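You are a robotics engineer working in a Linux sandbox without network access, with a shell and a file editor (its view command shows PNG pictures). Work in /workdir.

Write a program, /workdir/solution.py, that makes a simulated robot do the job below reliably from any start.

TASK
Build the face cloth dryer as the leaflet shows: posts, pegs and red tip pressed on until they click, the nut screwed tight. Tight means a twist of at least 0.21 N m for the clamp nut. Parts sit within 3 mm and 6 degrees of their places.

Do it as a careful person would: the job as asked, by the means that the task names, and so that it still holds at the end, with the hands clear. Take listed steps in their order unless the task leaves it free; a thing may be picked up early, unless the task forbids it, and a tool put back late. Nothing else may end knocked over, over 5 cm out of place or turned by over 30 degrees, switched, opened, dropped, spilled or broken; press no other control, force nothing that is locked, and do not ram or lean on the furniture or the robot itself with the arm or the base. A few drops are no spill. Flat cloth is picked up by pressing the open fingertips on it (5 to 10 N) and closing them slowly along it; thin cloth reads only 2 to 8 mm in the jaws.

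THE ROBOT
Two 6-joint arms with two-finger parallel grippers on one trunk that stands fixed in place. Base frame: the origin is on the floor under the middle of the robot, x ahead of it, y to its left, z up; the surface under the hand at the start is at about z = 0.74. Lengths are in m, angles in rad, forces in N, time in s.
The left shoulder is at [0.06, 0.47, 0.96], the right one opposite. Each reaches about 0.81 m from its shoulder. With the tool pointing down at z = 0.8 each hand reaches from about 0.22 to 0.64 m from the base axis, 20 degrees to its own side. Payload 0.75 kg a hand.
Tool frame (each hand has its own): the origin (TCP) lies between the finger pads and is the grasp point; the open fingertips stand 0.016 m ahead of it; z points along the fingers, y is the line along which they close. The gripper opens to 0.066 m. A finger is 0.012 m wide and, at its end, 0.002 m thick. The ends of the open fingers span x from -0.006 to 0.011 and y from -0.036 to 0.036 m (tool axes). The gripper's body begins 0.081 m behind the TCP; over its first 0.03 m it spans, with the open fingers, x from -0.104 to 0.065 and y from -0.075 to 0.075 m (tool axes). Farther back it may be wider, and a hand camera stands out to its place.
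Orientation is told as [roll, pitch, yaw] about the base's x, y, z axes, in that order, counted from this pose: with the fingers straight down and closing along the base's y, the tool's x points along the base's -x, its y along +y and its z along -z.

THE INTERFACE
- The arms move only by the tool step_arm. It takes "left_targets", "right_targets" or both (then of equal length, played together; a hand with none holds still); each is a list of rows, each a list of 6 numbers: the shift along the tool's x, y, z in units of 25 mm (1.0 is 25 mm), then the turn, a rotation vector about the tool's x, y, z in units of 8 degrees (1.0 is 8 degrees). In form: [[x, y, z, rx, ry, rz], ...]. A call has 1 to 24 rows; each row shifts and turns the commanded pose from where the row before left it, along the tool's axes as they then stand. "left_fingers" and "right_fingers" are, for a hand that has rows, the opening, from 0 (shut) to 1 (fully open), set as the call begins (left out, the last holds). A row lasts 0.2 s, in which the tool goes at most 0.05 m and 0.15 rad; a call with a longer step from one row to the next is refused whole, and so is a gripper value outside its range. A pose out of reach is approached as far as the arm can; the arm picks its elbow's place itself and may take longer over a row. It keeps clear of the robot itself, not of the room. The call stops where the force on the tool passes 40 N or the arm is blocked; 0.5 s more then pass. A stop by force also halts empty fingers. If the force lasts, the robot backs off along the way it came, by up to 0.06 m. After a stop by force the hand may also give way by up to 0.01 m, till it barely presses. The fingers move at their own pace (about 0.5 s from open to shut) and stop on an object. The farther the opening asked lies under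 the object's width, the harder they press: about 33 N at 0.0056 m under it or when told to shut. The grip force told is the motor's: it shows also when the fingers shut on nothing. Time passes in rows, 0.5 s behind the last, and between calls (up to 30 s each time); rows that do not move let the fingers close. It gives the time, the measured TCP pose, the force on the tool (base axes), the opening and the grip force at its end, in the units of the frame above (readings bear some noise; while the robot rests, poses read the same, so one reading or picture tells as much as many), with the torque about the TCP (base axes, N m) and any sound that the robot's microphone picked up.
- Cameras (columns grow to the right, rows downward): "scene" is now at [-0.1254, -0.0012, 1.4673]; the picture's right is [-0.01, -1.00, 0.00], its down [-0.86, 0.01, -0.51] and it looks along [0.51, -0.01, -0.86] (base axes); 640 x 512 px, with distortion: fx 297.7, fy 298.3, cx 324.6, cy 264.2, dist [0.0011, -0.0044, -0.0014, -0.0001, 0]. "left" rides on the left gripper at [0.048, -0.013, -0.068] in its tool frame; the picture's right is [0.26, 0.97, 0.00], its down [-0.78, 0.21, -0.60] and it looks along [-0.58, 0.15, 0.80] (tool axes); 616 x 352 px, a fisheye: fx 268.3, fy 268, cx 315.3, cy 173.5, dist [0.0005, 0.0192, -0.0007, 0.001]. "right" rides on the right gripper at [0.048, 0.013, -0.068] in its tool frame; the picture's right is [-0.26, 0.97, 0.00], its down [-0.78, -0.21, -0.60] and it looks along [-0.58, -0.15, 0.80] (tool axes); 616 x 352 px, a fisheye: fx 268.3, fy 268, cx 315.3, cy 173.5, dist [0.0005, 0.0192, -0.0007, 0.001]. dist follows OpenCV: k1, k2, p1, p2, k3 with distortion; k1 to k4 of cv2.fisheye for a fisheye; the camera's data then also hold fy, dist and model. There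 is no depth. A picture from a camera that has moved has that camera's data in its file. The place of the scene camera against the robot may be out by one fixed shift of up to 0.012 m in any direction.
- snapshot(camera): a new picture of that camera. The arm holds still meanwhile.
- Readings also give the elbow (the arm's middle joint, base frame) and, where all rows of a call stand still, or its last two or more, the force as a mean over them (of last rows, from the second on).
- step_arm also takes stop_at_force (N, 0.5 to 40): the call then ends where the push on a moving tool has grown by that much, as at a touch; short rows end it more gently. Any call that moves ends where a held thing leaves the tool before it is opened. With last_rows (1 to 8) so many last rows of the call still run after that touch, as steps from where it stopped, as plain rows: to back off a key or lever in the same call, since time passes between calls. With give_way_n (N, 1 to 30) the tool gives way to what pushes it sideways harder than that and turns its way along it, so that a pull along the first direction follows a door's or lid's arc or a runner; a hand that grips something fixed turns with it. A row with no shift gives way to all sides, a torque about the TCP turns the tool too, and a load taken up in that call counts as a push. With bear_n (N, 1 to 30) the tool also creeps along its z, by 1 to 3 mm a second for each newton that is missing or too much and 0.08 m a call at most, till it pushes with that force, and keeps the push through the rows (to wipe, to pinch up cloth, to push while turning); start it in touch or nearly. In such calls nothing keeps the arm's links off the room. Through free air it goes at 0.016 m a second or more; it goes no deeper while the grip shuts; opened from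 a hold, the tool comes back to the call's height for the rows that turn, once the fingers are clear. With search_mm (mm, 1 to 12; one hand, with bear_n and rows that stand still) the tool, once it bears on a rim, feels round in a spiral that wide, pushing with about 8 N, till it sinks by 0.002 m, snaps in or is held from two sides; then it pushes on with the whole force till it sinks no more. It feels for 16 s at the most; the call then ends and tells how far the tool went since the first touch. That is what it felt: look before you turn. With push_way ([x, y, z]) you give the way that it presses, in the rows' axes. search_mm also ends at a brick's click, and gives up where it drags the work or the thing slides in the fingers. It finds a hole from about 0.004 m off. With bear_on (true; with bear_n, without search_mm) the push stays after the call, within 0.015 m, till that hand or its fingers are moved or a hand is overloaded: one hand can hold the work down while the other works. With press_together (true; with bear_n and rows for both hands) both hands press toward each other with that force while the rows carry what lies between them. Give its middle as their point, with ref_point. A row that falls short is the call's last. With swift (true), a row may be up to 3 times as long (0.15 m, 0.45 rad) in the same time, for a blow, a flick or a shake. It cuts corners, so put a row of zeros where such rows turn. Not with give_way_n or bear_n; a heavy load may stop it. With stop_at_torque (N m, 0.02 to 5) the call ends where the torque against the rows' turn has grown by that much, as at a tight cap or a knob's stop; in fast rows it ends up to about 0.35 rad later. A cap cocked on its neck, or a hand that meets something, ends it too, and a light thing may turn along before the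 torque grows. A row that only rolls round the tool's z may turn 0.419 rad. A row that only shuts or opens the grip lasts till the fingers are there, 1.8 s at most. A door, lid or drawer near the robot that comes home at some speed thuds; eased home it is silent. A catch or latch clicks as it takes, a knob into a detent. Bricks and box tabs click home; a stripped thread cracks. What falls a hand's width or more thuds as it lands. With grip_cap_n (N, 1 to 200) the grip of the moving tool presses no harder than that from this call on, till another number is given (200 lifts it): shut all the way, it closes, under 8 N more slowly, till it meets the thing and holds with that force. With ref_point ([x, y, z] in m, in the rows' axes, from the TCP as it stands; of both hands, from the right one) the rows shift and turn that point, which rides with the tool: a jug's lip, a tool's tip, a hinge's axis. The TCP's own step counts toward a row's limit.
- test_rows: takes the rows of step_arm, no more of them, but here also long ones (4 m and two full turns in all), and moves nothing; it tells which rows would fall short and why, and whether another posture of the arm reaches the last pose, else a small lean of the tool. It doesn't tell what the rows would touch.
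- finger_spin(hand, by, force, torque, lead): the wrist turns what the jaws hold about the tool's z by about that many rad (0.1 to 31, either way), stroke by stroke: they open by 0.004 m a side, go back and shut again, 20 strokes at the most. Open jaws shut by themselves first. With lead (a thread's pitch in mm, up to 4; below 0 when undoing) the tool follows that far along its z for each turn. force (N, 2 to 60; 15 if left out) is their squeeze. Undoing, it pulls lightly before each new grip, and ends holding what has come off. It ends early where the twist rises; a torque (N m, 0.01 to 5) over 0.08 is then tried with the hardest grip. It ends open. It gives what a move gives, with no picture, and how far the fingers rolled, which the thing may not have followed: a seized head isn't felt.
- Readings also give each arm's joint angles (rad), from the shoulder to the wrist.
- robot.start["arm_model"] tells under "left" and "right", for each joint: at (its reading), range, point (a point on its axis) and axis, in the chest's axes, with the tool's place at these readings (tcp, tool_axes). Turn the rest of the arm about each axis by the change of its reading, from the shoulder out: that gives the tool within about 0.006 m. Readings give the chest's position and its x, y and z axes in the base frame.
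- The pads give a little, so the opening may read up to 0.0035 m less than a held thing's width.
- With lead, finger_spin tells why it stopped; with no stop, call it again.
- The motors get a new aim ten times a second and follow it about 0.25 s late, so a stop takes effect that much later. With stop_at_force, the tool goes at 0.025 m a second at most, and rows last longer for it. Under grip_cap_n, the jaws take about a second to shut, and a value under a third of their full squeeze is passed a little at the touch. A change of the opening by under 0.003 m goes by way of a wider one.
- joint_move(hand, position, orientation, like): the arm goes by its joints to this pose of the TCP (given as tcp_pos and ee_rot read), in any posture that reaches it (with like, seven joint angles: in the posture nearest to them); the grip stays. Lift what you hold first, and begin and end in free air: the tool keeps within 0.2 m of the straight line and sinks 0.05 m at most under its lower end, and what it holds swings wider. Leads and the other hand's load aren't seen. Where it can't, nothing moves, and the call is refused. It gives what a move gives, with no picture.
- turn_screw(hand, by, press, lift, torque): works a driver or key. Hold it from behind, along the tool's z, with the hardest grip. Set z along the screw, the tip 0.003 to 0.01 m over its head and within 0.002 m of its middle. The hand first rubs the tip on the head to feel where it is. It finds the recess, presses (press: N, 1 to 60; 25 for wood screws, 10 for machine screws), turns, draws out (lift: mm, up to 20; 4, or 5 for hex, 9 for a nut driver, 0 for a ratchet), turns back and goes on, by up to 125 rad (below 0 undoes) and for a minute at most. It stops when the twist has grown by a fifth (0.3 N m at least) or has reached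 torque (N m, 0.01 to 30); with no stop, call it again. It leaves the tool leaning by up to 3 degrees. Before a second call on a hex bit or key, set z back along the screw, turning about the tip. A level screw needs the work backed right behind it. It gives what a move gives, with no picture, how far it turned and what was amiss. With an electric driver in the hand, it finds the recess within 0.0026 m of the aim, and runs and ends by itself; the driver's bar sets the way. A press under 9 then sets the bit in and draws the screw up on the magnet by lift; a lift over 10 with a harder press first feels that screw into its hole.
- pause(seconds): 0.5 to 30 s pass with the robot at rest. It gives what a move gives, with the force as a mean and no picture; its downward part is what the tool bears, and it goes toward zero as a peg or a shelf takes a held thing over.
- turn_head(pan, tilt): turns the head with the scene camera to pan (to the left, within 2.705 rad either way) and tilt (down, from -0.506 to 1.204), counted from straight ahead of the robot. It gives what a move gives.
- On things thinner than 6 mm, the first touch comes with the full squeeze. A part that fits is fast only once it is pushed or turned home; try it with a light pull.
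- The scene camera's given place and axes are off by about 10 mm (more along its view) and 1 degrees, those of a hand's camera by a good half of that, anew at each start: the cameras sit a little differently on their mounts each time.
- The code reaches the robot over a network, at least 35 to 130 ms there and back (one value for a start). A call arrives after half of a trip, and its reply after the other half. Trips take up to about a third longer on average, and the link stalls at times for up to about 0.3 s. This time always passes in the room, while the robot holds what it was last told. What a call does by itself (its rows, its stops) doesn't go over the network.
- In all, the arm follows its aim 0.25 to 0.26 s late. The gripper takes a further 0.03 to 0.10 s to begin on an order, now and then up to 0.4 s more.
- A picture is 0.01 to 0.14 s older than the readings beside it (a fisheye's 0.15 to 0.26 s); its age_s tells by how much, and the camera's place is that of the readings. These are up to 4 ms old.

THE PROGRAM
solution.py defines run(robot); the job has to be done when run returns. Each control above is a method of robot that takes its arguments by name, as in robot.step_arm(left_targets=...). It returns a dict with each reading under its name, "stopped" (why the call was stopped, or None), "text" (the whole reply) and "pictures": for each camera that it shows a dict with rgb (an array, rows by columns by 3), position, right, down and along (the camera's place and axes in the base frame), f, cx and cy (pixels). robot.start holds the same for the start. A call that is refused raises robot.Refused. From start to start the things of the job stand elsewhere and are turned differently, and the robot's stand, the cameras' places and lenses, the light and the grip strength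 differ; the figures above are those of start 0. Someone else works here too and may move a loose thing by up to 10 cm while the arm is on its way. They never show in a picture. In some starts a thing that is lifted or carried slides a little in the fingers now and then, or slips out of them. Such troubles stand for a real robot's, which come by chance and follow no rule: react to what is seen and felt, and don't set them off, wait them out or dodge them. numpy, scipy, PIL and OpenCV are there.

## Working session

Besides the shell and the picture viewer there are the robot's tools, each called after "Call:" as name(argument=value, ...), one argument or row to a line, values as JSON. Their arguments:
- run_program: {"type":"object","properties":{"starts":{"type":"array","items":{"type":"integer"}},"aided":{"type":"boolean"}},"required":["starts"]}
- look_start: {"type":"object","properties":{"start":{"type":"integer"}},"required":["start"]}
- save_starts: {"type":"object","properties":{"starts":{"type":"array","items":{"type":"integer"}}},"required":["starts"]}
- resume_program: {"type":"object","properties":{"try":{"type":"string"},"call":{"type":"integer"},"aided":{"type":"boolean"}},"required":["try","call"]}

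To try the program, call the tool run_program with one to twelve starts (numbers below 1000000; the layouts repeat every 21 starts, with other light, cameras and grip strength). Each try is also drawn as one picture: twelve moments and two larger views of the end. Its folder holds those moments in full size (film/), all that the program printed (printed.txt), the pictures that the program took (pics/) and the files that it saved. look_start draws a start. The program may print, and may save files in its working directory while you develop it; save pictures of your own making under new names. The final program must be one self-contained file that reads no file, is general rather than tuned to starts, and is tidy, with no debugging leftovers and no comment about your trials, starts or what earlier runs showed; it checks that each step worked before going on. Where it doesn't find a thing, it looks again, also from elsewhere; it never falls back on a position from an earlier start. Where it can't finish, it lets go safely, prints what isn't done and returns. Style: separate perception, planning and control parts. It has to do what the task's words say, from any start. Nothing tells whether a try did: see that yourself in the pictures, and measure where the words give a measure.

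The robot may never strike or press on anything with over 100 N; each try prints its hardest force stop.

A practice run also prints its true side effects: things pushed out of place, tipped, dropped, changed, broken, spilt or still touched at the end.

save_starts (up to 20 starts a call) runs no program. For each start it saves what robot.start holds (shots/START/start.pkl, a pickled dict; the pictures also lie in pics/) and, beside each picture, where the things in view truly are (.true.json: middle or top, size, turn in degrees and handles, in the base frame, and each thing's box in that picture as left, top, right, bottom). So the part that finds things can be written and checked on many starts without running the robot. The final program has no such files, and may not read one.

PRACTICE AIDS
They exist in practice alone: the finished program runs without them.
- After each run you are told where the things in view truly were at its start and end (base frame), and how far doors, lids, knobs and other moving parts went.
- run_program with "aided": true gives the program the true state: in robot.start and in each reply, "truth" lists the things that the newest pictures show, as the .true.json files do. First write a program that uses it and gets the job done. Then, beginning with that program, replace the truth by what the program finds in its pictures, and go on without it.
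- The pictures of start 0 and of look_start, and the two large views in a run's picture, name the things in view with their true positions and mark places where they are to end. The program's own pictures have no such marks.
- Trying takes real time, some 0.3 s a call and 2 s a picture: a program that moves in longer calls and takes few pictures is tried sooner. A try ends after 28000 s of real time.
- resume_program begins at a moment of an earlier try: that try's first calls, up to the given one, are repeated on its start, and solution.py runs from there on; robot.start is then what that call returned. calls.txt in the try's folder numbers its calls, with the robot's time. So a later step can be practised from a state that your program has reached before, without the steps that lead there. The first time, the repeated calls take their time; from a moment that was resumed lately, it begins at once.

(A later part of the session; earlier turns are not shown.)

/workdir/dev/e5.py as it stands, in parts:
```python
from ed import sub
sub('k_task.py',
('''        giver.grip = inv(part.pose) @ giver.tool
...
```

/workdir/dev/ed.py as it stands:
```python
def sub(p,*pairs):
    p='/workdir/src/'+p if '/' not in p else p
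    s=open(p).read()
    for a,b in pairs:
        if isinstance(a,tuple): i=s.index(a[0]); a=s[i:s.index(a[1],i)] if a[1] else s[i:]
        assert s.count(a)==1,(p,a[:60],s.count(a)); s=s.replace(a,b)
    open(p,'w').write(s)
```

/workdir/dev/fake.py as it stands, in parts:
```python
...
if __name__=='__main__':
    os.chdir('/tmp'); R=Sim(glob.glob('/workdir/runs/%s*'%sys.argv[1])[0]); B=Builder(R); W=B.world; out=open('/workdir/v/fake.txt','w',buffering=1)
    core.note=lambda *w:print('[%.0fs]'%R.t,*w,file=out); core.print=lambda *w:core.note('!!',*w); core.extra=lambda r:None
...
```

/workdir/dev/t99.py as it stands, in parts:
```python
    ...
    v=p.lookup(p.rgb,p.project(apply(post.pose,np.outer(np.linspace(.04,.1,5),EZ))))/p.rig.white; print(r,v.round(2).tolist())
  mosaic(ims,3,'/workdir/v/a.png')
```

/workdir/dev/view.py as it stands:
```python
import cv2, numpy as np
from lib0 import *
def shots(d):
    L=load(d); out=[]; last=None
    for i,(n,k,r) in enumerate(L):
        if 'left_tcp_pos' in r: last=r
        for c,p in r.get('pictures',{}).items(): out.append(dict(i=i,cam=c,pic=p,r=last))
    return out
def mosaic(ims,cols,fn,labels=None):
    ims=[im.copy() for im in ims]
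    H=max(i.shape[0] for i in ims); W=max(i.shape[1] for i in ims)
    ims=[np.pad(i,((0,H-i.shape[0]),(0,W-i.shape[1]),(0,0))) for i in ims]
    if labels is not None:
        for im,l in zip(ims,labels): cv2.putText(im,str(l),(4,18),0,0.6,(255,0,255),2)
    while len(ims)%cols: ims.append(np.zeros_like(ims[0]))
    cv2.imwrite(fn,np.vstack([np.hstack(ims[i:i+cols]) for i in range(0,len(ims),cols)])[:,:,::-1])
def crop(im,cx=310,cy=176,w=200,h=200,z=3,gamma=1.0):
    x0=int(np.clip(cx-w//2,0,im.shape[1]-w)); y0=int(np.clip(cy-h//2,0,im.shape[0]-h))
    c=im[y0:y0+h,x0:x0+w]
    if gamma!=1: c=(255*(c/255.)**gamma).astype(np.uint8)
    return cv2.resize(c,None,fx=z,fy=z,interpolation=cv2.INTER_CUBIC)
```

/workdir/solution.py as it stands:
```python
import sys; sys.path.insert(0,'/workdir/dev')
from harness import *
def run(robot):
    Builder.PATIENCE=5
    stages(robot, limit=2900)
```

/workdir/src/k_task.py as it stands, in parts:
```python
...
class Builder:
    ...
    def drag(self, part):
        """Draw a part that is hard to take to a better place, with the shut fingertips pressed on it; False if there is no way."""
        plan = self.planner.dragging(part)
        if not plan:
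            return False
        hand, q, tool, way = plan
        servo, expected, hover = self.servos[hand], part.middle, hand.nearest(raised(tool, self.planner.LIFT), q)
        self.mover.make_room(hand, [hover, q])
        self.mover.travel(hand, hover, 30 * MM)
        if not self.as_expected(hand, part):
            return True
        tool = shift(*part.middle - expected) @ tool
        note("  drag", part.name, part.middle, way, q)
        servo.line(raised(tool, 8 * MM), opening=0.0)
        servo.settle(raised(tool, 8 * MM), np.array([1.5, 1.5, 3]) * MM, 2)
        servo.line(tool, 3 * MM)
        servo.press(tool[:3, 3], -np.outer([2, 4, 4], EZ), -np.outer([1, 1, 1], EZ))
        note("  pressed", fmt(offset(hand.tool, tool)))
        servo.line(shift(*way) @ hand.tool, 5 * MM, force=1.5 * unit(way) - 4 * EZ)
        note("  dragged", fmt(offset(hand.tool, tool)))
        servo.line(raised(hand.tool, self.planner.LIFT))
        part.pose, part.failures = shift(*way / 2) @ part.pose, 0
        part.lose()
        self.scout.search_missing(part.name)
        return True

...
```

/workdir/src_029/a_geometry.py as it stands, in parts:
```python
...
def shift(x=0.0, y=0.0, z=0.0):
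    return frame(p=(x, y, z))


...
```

```bash
cd /workdir/dev; cp ../solution.py ../v/dev_solution.py; python - <<'E'
from ed import sub
sub('k_task.py',("""        tool = shift(*part.middle - expected) @ tool
""","""        tool, self.glances = shift(*part.middle - expected) @ tool, []
"""))
E
python build.py; cat ../src/i_control.py
```

```text
unused in _mask {'free'}
3381 lines; longest 144 ; over 130: 25


# ======================================================================
# Control: moving the arms and the fingers
# ======================================================================

UPRIGHT = np.diag([-1.0, 1, -1])
CAMERA_PLACE = np.array([47.55, 12.6, -67.8]) * MM


def mirror(side):
    """The signs that turn the joint readings of an arm into its chain's angles."""
    return np.array([-1, 1, 1, -1, 1, -1]) if side == "left" else np.ones(6)


def tool_read(reading, side):
    turn = Rotation.from_euler("xyz", reading[side + "_ee_rot"]).as_matrix()
    return frame(turn @ UPRIGHT, reading[side + "_tcp_pos"])


def make_hands(start):
    hands = []
    for side, sign in (("left", -1), ("right", 1)):
        chain = Chain(np.add(start["chest position"], start["arm_model"][side]["point"][1]))
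        mount = inv(tool_read(start, side)) @ camera_frame(start["pictures"][side])
        mount[:3, 3] = CAMERA_PLACE * [1, sign, 1]
        hands.append(Hand(side, Rig(mount, chain)))
    hands[0].other, hands[1].other = hands[1], hands[0]
    return hands


class Servo:
    """Drives one arm. Its joints are springs with friction: each stands still while its aim lies within a dead band."""

    ROW_SHIFT, ROW_TURN, ROW_ROLL = 0.044, 0.135, 0.4
    STIFFNESS = np.array([73, 250, 230, 57, 100, 6.5])
    UNSTEADINESS = np.array([1.2, 2.5, 2.5, 1.8, 1.8, 1.8]) * 1e-3
    STRAIGHT_WRIST = 0.13

    def __init__(self, link, hand):
        self.link, self.hand, self.chain = link, hand, hand.rig.chain
        self.learnt = np.zeros((2, 6))
        self.forget_aim()

    def dead_band(self, q):
        """Aim less reading, for joints that go down (first row) and up (second row); the hand's weight shifts and widens it."""
        lever = self.chain.jacobian(q, apply(self.chain.tool(q), EZ * -0.1))[2]
        half = [1.5, 1, 8, 2, 2.5, 2] + np.abs(lever) * [0, 26, 0, 20, 0, 0]
        return (lever * [0, 41, 24, 60, 50, 0] + [-half, half]) * 1e-3 + self.learnt

    def _lead(self, q, going):
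        """The aim that takes each joint to q as it goes down (-1), stands (0) or goes up (1)."""
        down, up = self.dead_band(q)
        return q + (up + down) / 2 + going * (up - down) / 2

    def forget_aim(self):
        """After a stop, the robot has set an aim of its own."""
        self.aim, self.aim_known = self._lead(self.hand.joints, 0), False

    def _jump(self, aim):
        """Set the aim by a move of the joints; False if that is refused."""
        T = self.chain.tool(aim)
        try:
            reply = self.link.call("joint_move", hand=self.hand.name, position=T[:3, 3].tolist(),
                                   orientation=Rotation.from_matrix(T[:3, :3] @ UPRIGHT).as_euler("xyz").tolist(),
                                   like=np.insert(aim * mirror(self.hand.name), 2, 0).tolist())
        except self.link.robot.Refused:
            return False
        self.aim, self.aim_known = aim, True
        if reply["stopped"]:
            self.forget_aim()
        self.link.check_loads()
        return self.aim_known

    def _step(self, rows, opening=None, **options):
        """Tell why the rows were not all played, if so."""
        side = self.hand.name
        if opening is not None:
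            options[side + "_fingers"] = float(np.clip(opening / WIDE_OPEN, 0, 1))
        reply = self.link.call("step_arm", **{side + "_targets": np.asarray(rows, float).tolist()}, **options)
        stopped = reply["stopped"] or ("out of reach" if "out of reach" in reply["text"] else None)
        if stopped:
            self.forget_aim()
        self.link.check_loads()
        return stopped

    def _play(self, aims, opening=None, **options):
        """Lead the aim through these postures in rows that are short enough; tell why it stopped, if it did."""
        if not self.aim_known:
            self._jump(self.aim)
        poses = [self.chain.tool(self.aim)]
        for start, end in zip([self.aim] + list(aims), aims):
            for count in range(int(np.abs(end - start).max() / 0.2) + 1, 200):
                way = self.chain.links(np.linspace(start, end, count + 1))[2]
                steps = np.array([offset(a, b) for a, b in zip(way[1:], way)])
                if (np.linalg.norm(steps.reshape(-1, 2, 3), axis=2) < [self.ROW_SHIFT, self.ROW_TURN]).all():
                    break
            poses += list(way[1:])
        steps = [inv(a) @ b for a, b in zip(poses, poses[1:])]
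        rows = [np.r_[step[:3, 3] / 0.025, rotvec(step[:3, :3]) / (8 * DEG)] for step in steps]
        self.aim = aims[-1]
        for first in range(0, len(rows), 24):
            stopped = self._step(rows[first:first + 24], None if first else opening, **options)
            if stopped:
                return stopped
        return None

    def _glide(self, aim, opening):
        """Lead the aim straight to a posture; by the joints while the wrist is too straight for rows."""
        start, way = self.aim, aim - self.aim
        enter, leave = np.sort((np.array([-1, 1]) * self.STRAIGHT_WRIST - start[4]) / (way[4] or 1e-9)).clip(0, 1)
        if enter == leave:
            return self._play([aim] * 2, opening)
        stopped = self._play([start + enter * way], opening) if enter or opening is not None else None
        for share in np.linspace(enter, leave, int((leave - enter) * np.abs(way).max() / 0.5) + 2)[1:]:
            if not stopped and not self._jump(start + share * way):
                stopped = self._play([start + share * way]) if self.aim_known else "a move of the joints failed"
        return stopped or (self._play([aim] * 2) if leave < 1 else None)

    def follow(self, path, opening=None):
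        """Go along a path of postures through free air; tell why it stopped, if it did."""
        self.learnt *= 0.5
        for before, q in zip([self.hand.joints] + path, path):
            stopped, opening = self._glide(self._lead(q, np.sign(q - before)), opening), None
            if stopped:
                return stopped
        return None

    def _postures(self, tools):
        postures = [self.hand.joints]
        for tool in tools:
            postures.append(self.hand.toward(tool, postures[-1]))
        return np.array(postures)

    def line(self, goal, step=0.012, opening=None, force=(0, 0, 0)):
        """Move the tool straight to a frame, perhaps bearing with a force meanwhile; tell why it stopped, if it did."""
        hand = self.hand
        twist = offset(goal, hand.tool)
        count = int(max(np.linalg.norm(twist[:3]) / step, np.linalg.norm(twist[3:]) / 0.1)) + 1
        postures = self._postures([nudge(hand.tool, twist * i / count) for i in range(1, count + 1)])
        going = np.clip(np.diff(postures, axis=0) * count / 2e-3, -1, 1)
        aims = [self._lead(q, sense) + force @ self.chain.jacobian(q, self.chain.tool(q)[:3, 3])[:3] / self.STIFFNESS
                for q, sense in zip(postures[1:], going)]
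        return self._play(aims + aims[-1:], opening)

    def _correction(self, goal, tolerance, point):
        """The joints' steps toward a frame, and the miss in units of the tolerance along x, y and z of the base.

        A joint that moves brings in its own unsteadiness, so only those move that gain more than that.
        """
        hand, weights = self.hand, 1 / np.r_[tolerance, [0.9 * DEG] * 3]
        miss = weights * np.r_[apply(goal, point) - apply(hand.tool, point), offset(goal, hand.tool)[3:]]
        effects = weights[:, None] * self.chain.jacobian(hand.joints, apply(hand.tool, point))
        moving = np.array(list(product((0, 1), repeat=6)))
        steps = np.linalg.pinv(effects * moving[:, None], rcond=3e-3) @ miss * moving
        left = ((steps @ effects.T - miss) ** 2).sum(1) + moving @ ((effects * self.UNSTEADINESS) ** 2).sum(0)
        return steps[1 + left[1:].argmin()], np.linalg.norm(miss)

    def settle(self, goal, tolerance, tries=3, point=FINGERTIP):
        """In free air, correct until a point of the tool is where the goal puts it, and learn the dead bands meanwhile."""
        for _ in range(tries):
            step, miss = self._correction(goal, tolerance, point)
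            if miss < 1:
                break
            q, going = self.hand.joints + step, np.sign(step)
            aim = self._lead(q, going)
            if not self._jump(aim) and self._play([aim] * 2):
                raise Trouble(f"the {self.hand.name} hand is blocked")
            self.learnt += np.clip(q - self.hand.joints, -0.012, 0.012) * (0.45 * np.abs(going) + np.outer([-0.1, 0.1], going))

    def touch(self, goal, tolerance, point):
        """Make a short, exact move that may end in a light touch."""
        step, _ = self._correction(goal, tolerance, point)
        return self._play([self._lead(self.hand.joints + share * step, np.sign(step)) for share in (0.5, 1, 1)])

    def press(self, point, forces, ways, tool=None):
        """Push through a point with one force after another, by aiming past a tool frame or the present one.

        Each force comes with the way in which the work may yield, and the joints' friction is made up for along that way.
        """
        q = self.hand.joints if tool is None else self._postures([tool])[1]
        effects = self.chain.jacobian(q, point)
        going = np.clip(ways @ np.linalg.pinv(effects, rcond=1e-2)[:, :3].T / 0.7, -1, 1)
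        return self._play(self._lead(q, going) + forces @ effects[:3] / self.STIFFNESS)

    def relax(self):
        """Take the strain out of an arm that is held by what it grips or touches."""
        self._play([self._lead(self.hand.joints, 0)] * 2)

    def roll(self, angle, step=ROW_ROLL, **options):
        """Turn the wrist about the tool's axis; tell why it stopped, if it did."""
        if not self.aim_known:
            self._jump(self.aim)
        count = min(int(abs(angle) / step) + 1, 23)
        self.aim = self.aim + [0, 0, 0, 0, 0, angle]
        return self._step([[0, 0, 0, 0, 0, angle / count / (8 * DEG)]] * count + [[0] * 6], **options)

    def twist(self, torque):
        """Bear on about the tool's axis; tell whether the work stands still under that torque."""
        aim = self._lead(self.hand.joints, np.eye(6)[5])
        for _ in range(5):
            self._play([aim] * 3)
            felt = -self.hand.tool[:3, 2] @ self.link.reading[self.hand.name + "_wrist_torque"]
            note("  twist %.3f" % felt, self.hand.joints[5])
            if felt > torque:
                return True
            aim = aim + np.eye(6)[5] * (1.15 * torque - felt) / self.STIFFNESS[5]
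        return False

    def fingers(self, opening, **options):
        self._step(np.zeros((1, 6)), opening, **options)


class Link:
    """Passes calls to the robot and keeps the hands' state in step with its readings.

    The tool's reading is steadier than those of the joints, but has a constant bias, which the
    camera's place that comes with a picture is free of.
    """

    def __init__(self, robot, hands):
        self.robot, self.hands, self.reading = robot, hands, robot.start
        self.clicks = 0
        self.biases = {hand: [] for hand in hands}
        for hand in hands:
            self._learn_bias(hand, robot.start["pictures"][hand.name])

    def _update(self, hand, tool):
        angles = np.delete(self.reading[hand.name + "_joint angles"], 2) * mirror(hand.name)
        exact = hand.rig.chain.nearest(tool, angles)
        hand.joints = exact if np.isfinite(exact).all() else angles
        hand.opening = self.reading[hand.name + "_opening"]
        if hand.load:
            hand.load.pose = hand.tool @ inv(hand.grip)

    def _learn_bias(self, hand, data):
        tool = camera_frame(data) @ inv(hand.rig.nominal_mount)
        self.biases[hand].append((tool_read(self.reading, hand.name) - tool)[:3, 3])
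        self._update(hand, tool)

    def _listen(self, reply):
        sounds = str(reply.get("heard"))
        self.clicks += sounds.count("snap") + sounds.count("click") - sounds.count("pop")
        return reply

    def call(self, control, **arguments):
        self.reading = reply = getattr(self.robot, control)(**arguments)
        self._listen(reply)
        note("     ", control, extra(reply)) if extra(reply) else None
        for hand in self.hands:
            self._update(hand, shift(*-np.median(self.biases[hand], 0)) @ tool_read(reply, hand.name))
        return reply

    def check_loads(self):
        for hand in self.hands:
            if hand.load and hand.opening < hand.width - 6 * MM:
                part, hand.load = hand.load, None
                part.lose()
                raise Trouble(f"the {part.name} slipped out of the {hand.name} hand")

    def picture(self, hand):
        data = self._listen(self.robot.snapshot(camera=hand.name))["pictures"][hand.name]
        self._learn_bias(hand, data)
        return Picture(data, hand.rig, hand.joints, hand.opening, hand.other.bodies())

    def scene_picture(self, rig=None):
        data = self._listen(self.robot.snapshot(camera="scene"))["pictures"]["scene"]
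        arms = [body for hand in self.hands for body in hand.bodies()]
        return Picture(data, rig or Rig(camera_frame(data)), other_hands=arms)


class Mover:
    """Takes the arms through free air, round the things and round each other."""

    def __init__(self, link, world, rng):
        self.world, self.rng = world, rng
        self.servos = {hand: Servo(link, hand) for hand in world.hands}

    def _get_clear(self, hand, obstacles):
        """Draw a hand back or up if that gives it more room."""
        tools = np.array([shift(z=up) @ hand.tool @ shift(z=-back) for up, back in ((0, 0), (0, 0.03), (0.03, 0), (0.03, 0.03), (0.07, 0))])
        postures = np.nan_to_num(hand.nearest(tools, hand.joints))
        best = np.where(np.isfinite(hand.strain(postures)), hand.room(postures, obstacles, 12 * MM), -1).argmax()
        if best:
            self.servos[hand].line(tools[best])

    def _plan(self, hand, goal, opening, obstacles, may_send_away):
        """A free path, and whether the fingers may take their opening at once."""
        remedies = [lambda: self.rest(hand.other)] * may_send_away + [lambda: self._get_clear(hand, obstacles + hand.other.bodies())]
        while True:
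            present, path = hand.opening, None
            at_once = opening is not None and (opening < present or hand.room(hand.joints[None], obstacles, 0.04)[0] > 0.03)
            hand.opening = max(opening, present) if at_once else present
            if len(remedies) < 2 or hand.room(goal[None], hand.other.bodies())[0] > 15 * MM:
                for strict in (True, False):
                    path = path or find_path(hand, goal, obstacles + hand.other.bodies(), self.world.front_edge, self.rng, strict)
            hand.opening = present
            if path:
                return path, at_once
            if not remedies:
                raise Trouble(f"there is no free way for the {hand.name} arm")
            remedies.pop(0)()

    def travel(self, hand, goal, opening=None, also_avoid=(), may_send_away=True):
        for _ in range(3):
            path, at_once = self._plan(hand, goal, opening, self.world.obstacles(hand.load) + list(also_avoid), may_send_away)
            stopped = self.servos[hand].follow(path, opening if at_once else None)
            if not stopped:
                if opening is not None and not at_once:
                    self.servos[hand].fingers(opening)
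                return
        raise Trouble(f"the {hand.name} arm stopped on its way: {stopped}")

    def rest(self, hand):
        if np.abs(hand.joints - hand.rest).max() > 0.1:
            self.travel(hand, hand.rest, may_send_away=False)

    def make_room(self, hand, postures):
        """Send the other arm to rest if it is near any of these postures."""
        if hand.room(np.array(postures), hand.other.bodies()).min() < 25 * MM:
            self.rest(hand.other)
```

Call:
run_program(
  starts=[15],
)

```text
start 15: the program ran to its end; ended at 1919 s after 1221 calls; force stops 0; side effects: dryer peg3 is still touched; picture: runs/030_start15/film.png
truly, at the start (base frame, m): dryer foot middle [0.585, -0.027, 0.758], turned -80.0 degrees; drip dish middle [0.619, 0.375, 0.757], turned 84.0 degrees; arm hub middle [0.643, 0.232, 0.766], turned -86.0 degrees; dryer arm middle [0.47, -0.379, 0.753], turned 177.0 degrees; dryer arm middle [0.504, -0.47, 0.753], turned -4.0 degrees; dryer arm middle [0.678, -0.243, 0.745], turned 104.0 degrees; dryer arm middle [0.379, -0.256, 0.766], turned 92.0 degrees; dryer arm middle [0.441, -0.266, 0.766], turned 45.0 degrees; dryer arm middle [0.691, -0.379, 0.745], turned -81.0 degrees; hub cover middle [0.351, 0.213, 0.756], turned -69.0 degrees; short post middle [0.468, 0.335, 0.814], turned -90.0 degrees; post coupler middle [0.433, 0.043, 0.759], turned 167.0 degrees; threaded post middle [0.468, 0.275, 0.829], turned -90.0 degrees; hanging peg middle [0.425, -0.118, 0.747], turned 150.0 degrees; hanging peg middle [0.412, -0.174, 0.747], turned 141.0 degrees; hanging peg middle [0.452, -0.334, 0.78], turned 164.0 degrees
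truly, at the end (base frame, m): dryer foot middle [0.398, -0.14, 0.758], turned -82.0 degrees; drip dish middle [0.398, -0.139, 0.761], turned -20.0 degrees; arm hub middle [0.398, -0.14, 1.002], turned -144.0 degrees; dryer arm middle [0.337, -0.183, 1.007], turned -144.0 degrees; dryer arm middle [0.406, -0.214, 1.007], turned -84.0 degrees; dryer arm middle [0.467, -0.17, 1.007], turned -24.0 degrees; dryer arm middle [0.459, -0.096, 1.007], turned 36.0 degrees; dryer arm middle [0.331, -0.106, 1.007], turned 152.0 degrees; dryer arm middle [0.39, -0.065, 1.007], turned 96.0 degrees; hub cover middle [0.398, -0.14, 1.022], turned 52.0 degrees; short post middle [0.398, -0.14, 0.821], turned -143.0 degrees; post coupler middle [0.398, -0.14, 0.89], turned -143.0 degrees; threaded post middle [0.398, -0.14, 0.973], turned -25.0 degrees; hanging peg middle [0.396, -0.454, 0.755], turned 6.0 degrees; hanging peg middle [0.384, -0.01, 1.011], turned 97.0 degrees; hanging peg middle [0.293, -0.215, 1.01], turned -144.0 degrees
the nut slipped out of the right hand
trying again: the peg has missed its joint
trying again: the peg has missed its joint
trying again: the peg and the arm are not seen as expected
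trying again: the peg has missed its joint
trying again: there is no place for the peg
trying again: the peg has missed its joint
trying again: the peg and the arm are not seen as expected
trying again: the peg and the arm are not seen as expected
trying again: there is no place for the peg
trying again: the peg and the arm are not seen as expected
trying again: the peg and the arm are not seen as expected
trying again: the peg and the arm are not seen as expected
the left arm stays where it is: there is no place for the peg
not done: peg (4 to go)
```

View /workdir/runs/030_start15/film.png

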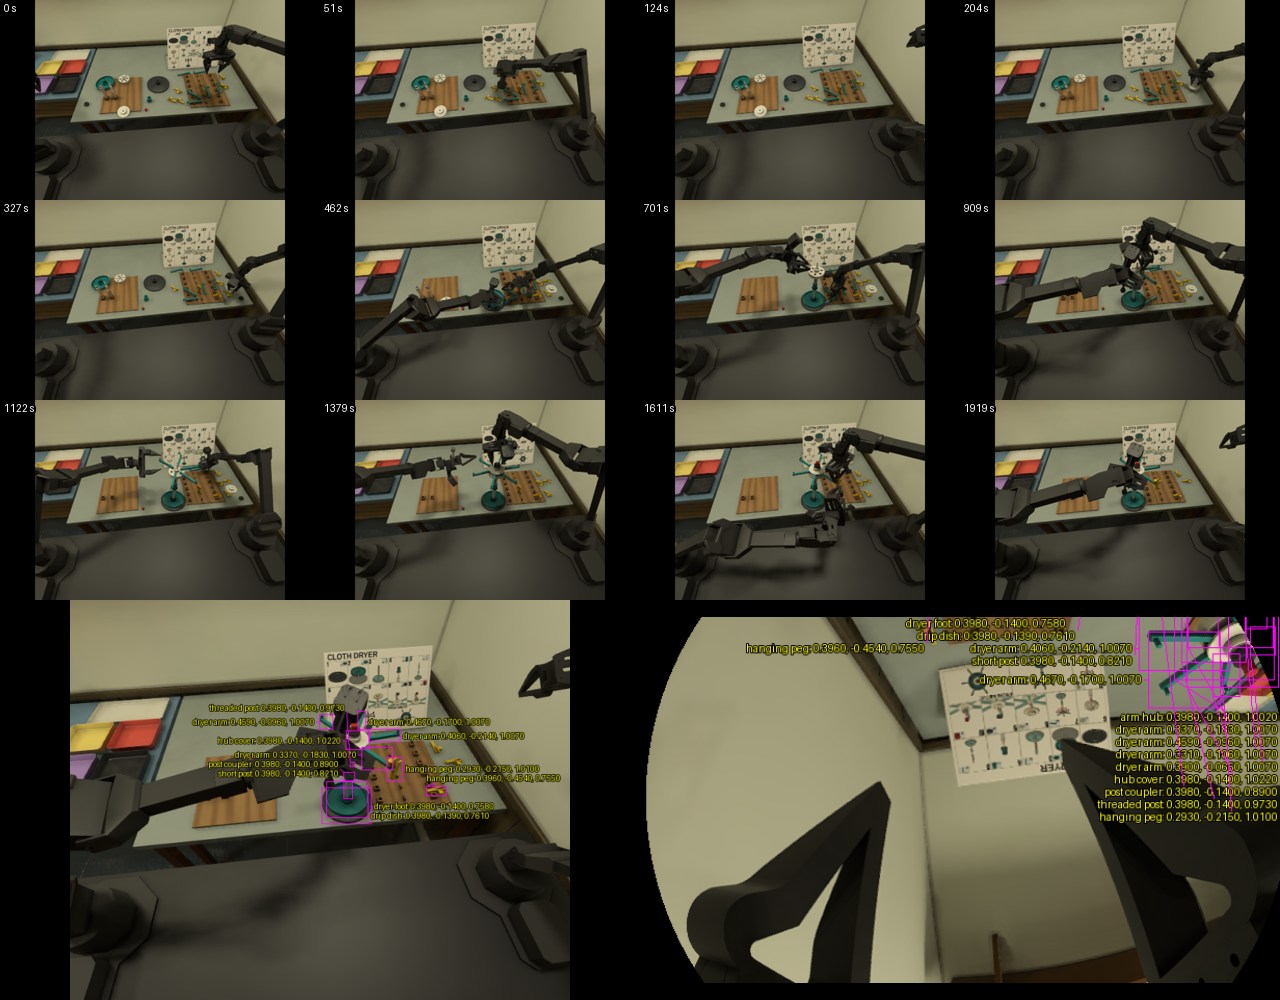

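```bash
cd /workdir/runs/030_start15; ls; cat printed.txt; ls pics | wc -l; tail -150 calls.txt | cut -c1-160 | head -60
```

```text
calls.txt
film
film.png
pics
printed.txt
solution.py
the nut slipped out of the right hand
trying again: the peg has missed its joint
trying again: the peg has missed its joint
trying again: the peg and the arm are not seen as expected
trying again: the peg has missed its joint
trying again: there is no place for the peg
trying again: the peg has missed its joint
trying again: the peg and the arm are not seen as expected
trying again: the peg and the arm are not seen as expected
trying again: there is no place for the peg
trying again: the peg and the arm are not seen as expected
trying again: the peg and the arm are not seen as expected
trying again: the peg and the arm are not seen as expected
the left arm stays where it is: there is no place for the peg
not done: peg (4 to go)
540
1072 1708.0 s snapshot
1073 1709.9 s step_arm
1074 1710.7 s joint_move
1075 1711.5 s joint_move
1076 1713.0 s step_arm
1077 1713.8 s joint_move
1078 1714.7 s joint_move
1079 1715.7 s step_arm
1080 1716.7 s step_arm
1081 1718.3 s step_arm
1082 1720.9 s step_arm
1083 1723.3 s step_arm
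1084 1724.9 s step_arm
1085 1726.1 s step_arm
1086 1727.9 s step_arm
1087 1728.0 s snapshot
1088 1728.1 s snapshot
1089 1730.5 s step_arm
1090 1730.6 s snapshot
1091 1730.7 s snapshot
1092 1732.2 s joint_move
1093 1733.0 s joint_move
1094 1733.9 s joint_move
1095 1734.7 s joint_move
1096 1735.9 s step_arm
1097 1738.9 s step_arm
1098 1741.9 s step_arm
1099 1742.9 s step_arm
1100 1743.0 s snapshot
1101 1743.2 s snapshot
1102 1747.0 s step_arm
1103 1750.0 s step_arm
1104 1751.0 s step_arm
1105 1751.2 s snapshot
1106 1751.3 s snapshot
1107 1753.8 s step_arm
1108 1759.8 s step_arm
1109 1760.8 s step_arm
1110 1764.5 s step_arm
1111 1764.6 s snapshot
1112 1764.7 s snapshot
1113 1767.2 s step_arm
1114 1767.3 s snapshot
1115 1767.4 s snapshot
1116 1768.8 s joint_move
1117 1769.6 s joint_move
1118 1770.8 s step_arm
1119 1773.8 s step_arm
1120 1776.8 s step_arm
1121 1777.8 s step_arm
1122 1777.8 s snapshot
1123 1777.9 s snapshot
1124 1780.5 s step_arm
1125 1782.7 s step_arm
1126 1784.5 s step_arm
1127 1785.7 s step_arm
1128 1790.9 s step_arm
1129 1791.7 s step_arm
1130 1791.8 s snapshot
1131 1791.9 s snapshot
```

```bash
cd /workdir/runs/030_start15; ls -l --time-style=full-iso solution.py calls.txt printed.txt | cut -c30-; ls -l --time-style=full-iso pics/*.png | awk '{print $7,$9}' | sed 's/\.[0-9]* / /' | awk 'NR%20==1'; ls pics | tail -4; cat pics/$(ls pics | tail -2 | head -1) | head -c 900; uptime; ps aux --sort=-%cpu | head -5 | cut -c1-150
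```

```text
52 1970-01-01 00:00:00.000000000 +0000 calls.txt
38 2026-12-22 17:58:59.559553970 +0000 printed.txt
67 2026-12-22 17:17:25.896608438 +0000 solution.py
00:00:00 pics/000_left.png
00:00:00 pics/058_right.png
00:00:00 pics/1057_right.png
00:00:00 pics/1150_right.png
00:00:00 pics/120_left.png
00:00:00 pics/1266_right.png
00:00:00 pics/253_left.png
00:00:00 pics/354_right.png
00:00:00 pics/453_left.png
00:00:00 pics/529_left.png
00:00:00 pics/648_right.png
00:00:00 pics/732_right.png
00:00:00 pics/838_right.png
00:00:00 pics/934_left.png
978_left.json
978_left.png
999_right.json
999_right.png
{"position": [0.4357, -0.0989, 1.1596], "right": [0.5868, -0.8058, 0.079], "down": [-0.7049, -0.4604, 0.5395], "along": [-0.3984, -0.3723, -0.8382], "f": 268.3, "cx": 315.3, "cy": 173.5, "fy": 268.0, "dist": [0.0005, 0.0192, -0.0007, 0.001], "model": "fisheye", "age_s": 0.201} 18:02:18 up  5:53,  0 users,  load average: 0.00, 0.04, 0.07
USER       PID %CPU %MEM    VSZ   RSS TTY      STAT START   TIME COMMAND
root         1  0.4  0.3  66240 13876 ?        S<Ll 12:09   1:26 /process_api --firecracker-init --addr 0.0.0.0:2024 --max-ws-buffer-size 32768 --bloc
root      2970  0.3  0.0      0     0 ?        I    14:45   0:41 [kdamond.0]
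root        43  0.0  0.0      0     0 ?        SN   12:09   0:04 [khugepaged]
```

```bash
cd /workdir/runs/; for d in 027* 029*; do echo $d $(ls -l --time-style=full-iso $d/n0 $d/notes.txt | awk '{print $7}' | cut -c1-8) $(tail -1 $d/calls.txt); done; cat /workdir/dev/core.py | head -70
```

```text
027_start0 13:43:44 14:05:11 746 1232.0 s step_arm
027_start1 13:43:46 14:03:14 632 999.5 s snapshot
027_start3 13:43:45 14:30:27 1373 2224.8 s step_arm
027_start7 13:43:44 14:19:45 1151 1768.7 s step_arm
029_start10 15:40:14 16:26:57 1247 2034.4 s step_arm
029_start12 15:40:19 16:21:14 1285 2233.6 s step_arm
029_start13 15:40:19 16:21:53 1092 1757.2 s step_arm
029_start14 15:40:17 16:42:46 1379 2425.2 s step_arm
"""dev: executes the src modules in one namespace"""
import glob,sys,os,pickle,time,traceback
sys.path.insert(0,'/workdir/dev')
from view import shots,mosaic,crop
from lib0 import load,Log,extra
for _f in sorted(glob.glob('/workdir/src/[a-z]_*.py')): exec(compile(open(_f).read(),_f,'exec'))
np.set_printoptions(precision=3,suppress=True,linewidth=200)
def tcp_of(r,h):
    a=r[h+'_ee_rot']; return frame(rz(a[2])@ry(a[1])@rx(a[0])@np.diag([-1.,1,-1]),r[h+'_tcp_pos'])
def q_of(r,h,ch):
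    s=-1 if h=='left' else 1
    return ch.nearest(tcp_of(r,h),np.array(r[h+'_joint angles'])[[0,1,3,4,5,6]]*[s,1,1,s,1,s])
def rigs_of(start):
    R={h:Rig(inv(tcp_of(start,h))@camera_frame(start['pictures'][h]),Chain((.06,y,.96))) for h,y in (('left',.47),('right',-.47))}
    R['scene']=Rig(camera_frame(start['pictures']['scene'])); return R
def pic_of(s,R):
    h=s['cam']
    return Picture(s['pic'],R[h]) if h=='scene' else Picture(s['pic'],R[h],q_of(s['r'],h,R[h].chain),s['r'][h+'_opening'])
def draw(pic,bodies,z=1,box=None,gamma=.8,fingers=False,others=()):
    a=[Edges(pic,b.shape,b.pose,in_the_way(pic,b,list(bodies)+list(others))).pixels for b in bodies if b.pose is not None]
    if fingers: a+=[Edges(pic,FINGER,pic.tool@f,known=pic.in_lens).pixels for f in finger_frames(pic.opening)]
    a=np.vstack(a+[np.zeros((0,2))])
    if box=='auto' and len(a): box=(*np.maximum(a.min(0).astype(int)-10,0),*(a.max(0).astype(int)+11))
    if box is None or box=='auto': box=(0,0,*pic.size)
    x0,y0,x1,y1=box; im=(255*(pic.rgb[y0:y1,x0:x1]/255.)**gamma).astype(np.uint8)
    if z>20: z=z/max(im.shape)
    im=cv2.resize(im,None,fx=z,fy=z,interpolation=cv2.INTER_CUBIC)
    for u in a: cv2.circle(im,tuple((((u-[x0,y0]+.5)*z-.5)*16).astype(int).tolist()),8 if z<1.6 else 14,(255,0,255),-1,cv2.LINE_AA,4)
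    return im
def darkmask(P):
    m=np.mean([cv2.morphologyEx((cv2.blur(p.rgb.max(2),(3,3))<0.42*np.percentile(p.rgb.max(2),75)).astype(np.uint8),cv2.MORPH_OPEN,np.ones((11,11),np.uint8)) for p in P],0)>.6
    m=cv2.dilate(m.astype(np.uint8),np.ones((9,9),np.uint8))==0
    for p in P: p.clear=p.in_lens&m
def table_white(P):
    f=np.vstack([cv2.blur(p.rgb,(3,3))[p.clear][::5] for p in P]).astype(float)+4; c=np.log(f[:,[0,2]]/f[:,1:2])
    k=(np.abs(c-[-.05,-.12])<[.3,.2]).all(1)&(f[:,1]>70); return np.median(f[k],0)
def defaults(f):
    import inspect; return {k:float(v.default) for k,v in inspect.signature(f).parameters.items()}
def dims(build,par,groups,free=None,iters=(3,2,1.5,1.2,1.2),psig=2.):
    """groups: list of dict(T=pose, obs=[(pic, A, B)], cov); the shape's pose in a picture is A@T@B"""
    par=dict(par); free=free or list(par); p0=dict(par); nf=len(free)
    for g in groups: g.setdefault('T0',g['T'])
    for rng in iters:
        sh=build(**par); alt=[]
        for k in free:
            for e in (0.02,-0.02,0.005,-0.005):
                s2=build(**{**par,k:par[k]+e})
                if len(s2.centre)==len(sh.centre): break
            alt.append((s2,e))
        Js=[];offs=[];ws=[]; N=nf+6*len(groups)
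        for v,g in enumerate(groups):
            for pic,A,B,known,bl in g['obs']:
                T=A@g['T']@B; E=Edges(pic,sh,T,bl,known=known)
                if len(E)<5: continue
                off,w=pic.find_edges(E.pixels,E.normals,rng); J=np.zeros((len(E),N))
                J[:,nf+6*v:nf+6*v+6]=E.response((A@g['T'])[:3,3])@np.kron(np.eye(2),A[:3,:3]); eye=apply(inv(T),pic.pose[:3,3])
                for j,(s2,e) in enumerate(alt):
                    c=((apply(T,s2.edges_from(eye)[0][E.index])-E.points)*E.gradient).sum(1)/e; J[:,j]=np.where(np.abs(c)>30,0,c)
                Js.append(J);offs.append(off);ws.append(w)
        J=np.vstack(Js);off=np.concatenate(offs);w=np.concatenate(ws); x=np.zeros(N)
        P=block_diag(np.eye(nf)/psig**2,*[np.linalg.inv(g['cov']) for g in groups]); d=np.r_[[par[k]-p0[k] for k in free],np.concatenate([offset(g['T'],g['T0']) for g in groups])]
        for it in range(6):
            r=off-J@x; ww=w/(1+(r/(rng*.35))**2); H=J.T@(J*ww[:,None])+P; x=np.linalg.solve(H,J.T@(ww*off)-P@d)
        for j,k in enumerate(free): par[k]+=x[j]
        for v,g in enumerate(groups): g['T']=nudge(g['T'],x[nf+6*v:nf+6*v+6])
    sd=np.sqrt(np.diag(np.linalg.inv(H)))*0.4
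    print(build.__name__,', '.join('%s=%.2f'%(k,par[k])+('(%.1f)'%sd[j] if sd[j]>.15 else '') for j,k in enumerate(free)),'| mad %.2f'%np.median(np.abs(r[w>.5])))
    return par
def rigs0(start):
    R=rigs_of(start)
```

```bash
cd /workdir/runs/030_start15; ls pics/*.png | sed 's/pics\///;s/.png//' | sort -n | awk -F_ '$1>860' | tr '\n' ' '; echo; awk '$1>820 && $4=="snapshot"{printf "%s:%s ",$1,$2}' calls.txt
```

```text
861_left 878_right 879_left 890_right 891_left 900_right 901_left 913_right 914_left 925_right 926_left 933_right 934_left 942_right 943_left 951_right 952_left 963_right 964_left 977_right 978_left 999_right 1000_left 1009_right 1022_right 1023_left 1025_right 1026_left 1035_right 1036_left 1040_right 1054_right 1055_left 1057_right 1058_left 1069_right 1070_left 1074_right 1084_right 1085_left 1099_left 1100_right 1102_left 1103_right 1113_left 1114_right 1118_right 1130_right 1131_left 1146_left 1147_right 1149_left 1150_right 1159_left 1160_right 1164_left 1165_right 1170_left 1171_right 1173_left 1174_right 1181_left 1182_right 1190_left 1191_right 1193_left 1194_right 1199_left 1200_right 1202_left 1203_right 1212_left 1213_right 1217_left 1218_right 1220_left 1221_right 1230_left 1231_right 1237_left 1238_right 1240_left 1241_right 1248_left 1249_right 1253_left 1254_right 1259_left 1260_right 1265_left 1266_right 1270_left 1271_right 1275_left 1276_right 1279_left 1280_right 
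824:1333.1 825:1333.2 836:1349.5 837:1349.6 846:1363.6 847:1363.7 858:1379.3 859:1379.4 870:1394.7 871:1394.8 878:1407.7 879:1407.8 887:1421.4 888:1421.6 896:1434.3 897:1434.4 908:1450.9 909:1451.0 921:1464.0 922:1464.2 943:1497.7 944:1497.8 953:1518.2 965:1540.6 966:1540.7 968:1542.5 969:1542.6 978:1555.6 979:1555.7 983:1565.3 997:1595.3 998:1595.4 1000:1598.3 1001:1598.5 1011:1612.5 1012:1612.7 1016:1620.5 1026:1639.4 1027:1639.5 1041:1662.5 1042:1662.6 1044:1664.8 1045:1665.1 1055:1678.9 1056:1679.0 1060:1687.5 1071:1707.9 1072:1708.0 1087:1728.0 1088:1728.1 1090:1730.6 1091:1730.7 1100:1743.0 1101:1743.2 1105:1751.2 1106:1751.3 1111:1764.6 1112:1764.7 1114:1767.3 1115:1767.4 1122:1777.8 1123:1777.9 1130:1791.8 1131:1791.9 1133:1794.9 1134:1795.0 1139:1802.5 1140:1802.7 1142:1805.5 1143:1805.6 1152:1818.0 1153:1818.1 1157:1823.6 1158:1823.8 1160:1826.6 1161:1826.7 1170:1838.8 1171:1838.9 1177:1848.3 1178:1848.4 1180:1851.0 1181:1851.3 1188:1861.9 1189:1862.0 1193:1869.9 1194:1870.0 1199:1881.1 1200:1881.2 1204:1888.8 1205:1888.9 1209:1896.2 1210:1896.4 1214:1903.4 1215:1903.5 1218:1909.0 1219:1909.1 
```

```bash
cd /workdir/dev; cat > pm.py <<'E'
"""pm.py RUN n... [z= c=]: mosaic of saved pictures, cropped round yellow near the middle if y=1"""
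import sys,glob,cv2,numpy as np
o=dict(a.split('=') for a in sys.argv[2:] if '=' in a); d=glob.glob('/workdir/runs/%s*'%sys.argv[1])[0]; z=float(o.get('z',.7)); c=int(o.get('c',3)); ims=[]
for n in [a for a in sys.argv[2:] if '=' not in a]:
    f=glob.glob('%s/pics/%03d_*.png'%(d,int(n)))[0]; im=cv2.imread(f); im=(255*(im/255.)**.75).astype(np.uint8)
    if 'box' in o: x0,y0,x1,y1=eval(o['box']); im=im[y0:y1,x0:x1]
    im=cv2.resize(im,None,fx=z,fy=z,interpolation=cv2.INTER_CUBIC); cv2.putText(im,f.split('/')[-1][:-4],(3,14),0,.5,(255,0,255),1); ims.append(im)
h,w=max(i.shape[0] for i in ims),max(i.shape[1] for i in ims); ims=[cv2.copyMakeBorder(i,0,h-i.shape[0],0,w-i.shape[1],0) for i in ims]; ims+=[ims[0]*0]*(-len(ims)%c)
cv2.imwrite('/workdir/v/a.png',np.vstack([np.hstack(ims[i:i+c]) for i in range(0,len(ims),c)]))
E
python pm.py 030 1130 1131 1146 1147 1149 1150 1159 1160 1164 1165 1170 1171 1173 1174 1181 1182 1190 1191 1199 1200 c=4 z=1 box=150,40,470,300
```

```text
(no output)
```

View /workdir/v/a.png

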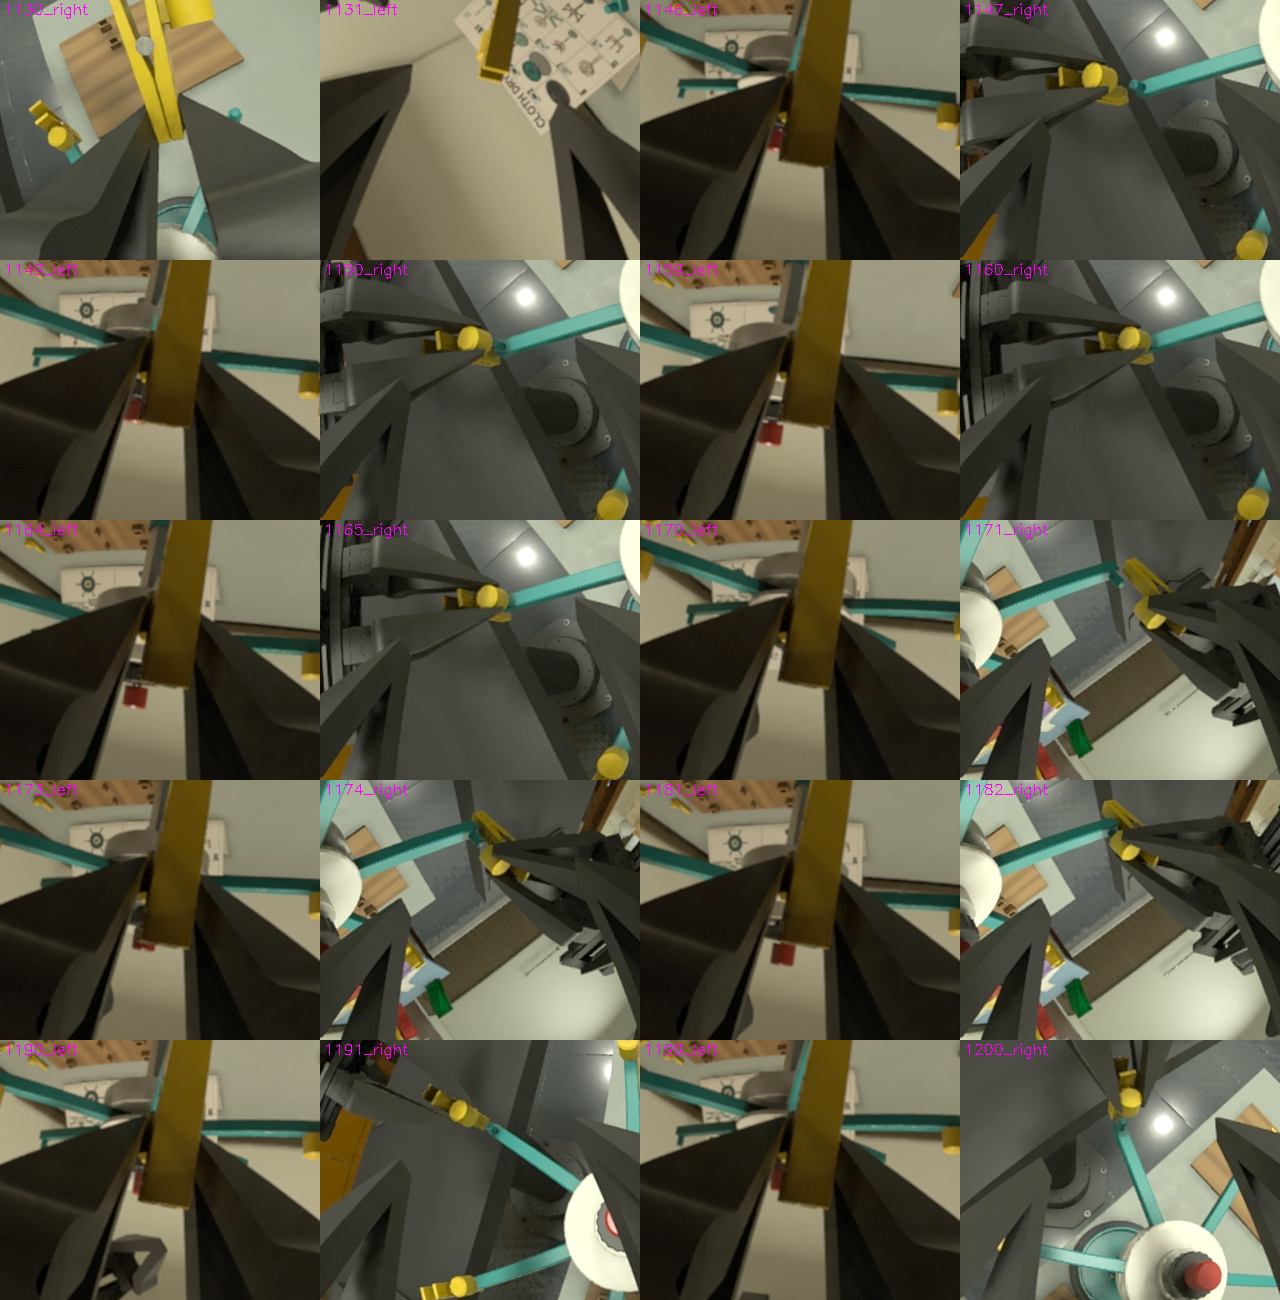

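```bash
cd /workdir/dev; python pm.py 030 1147 1150 1160 1165 1171 1174 1182 1191 1194 1200 1203 1213 c=4 z=2.2 box=235,50,380,190
```

```text
(no output)
```

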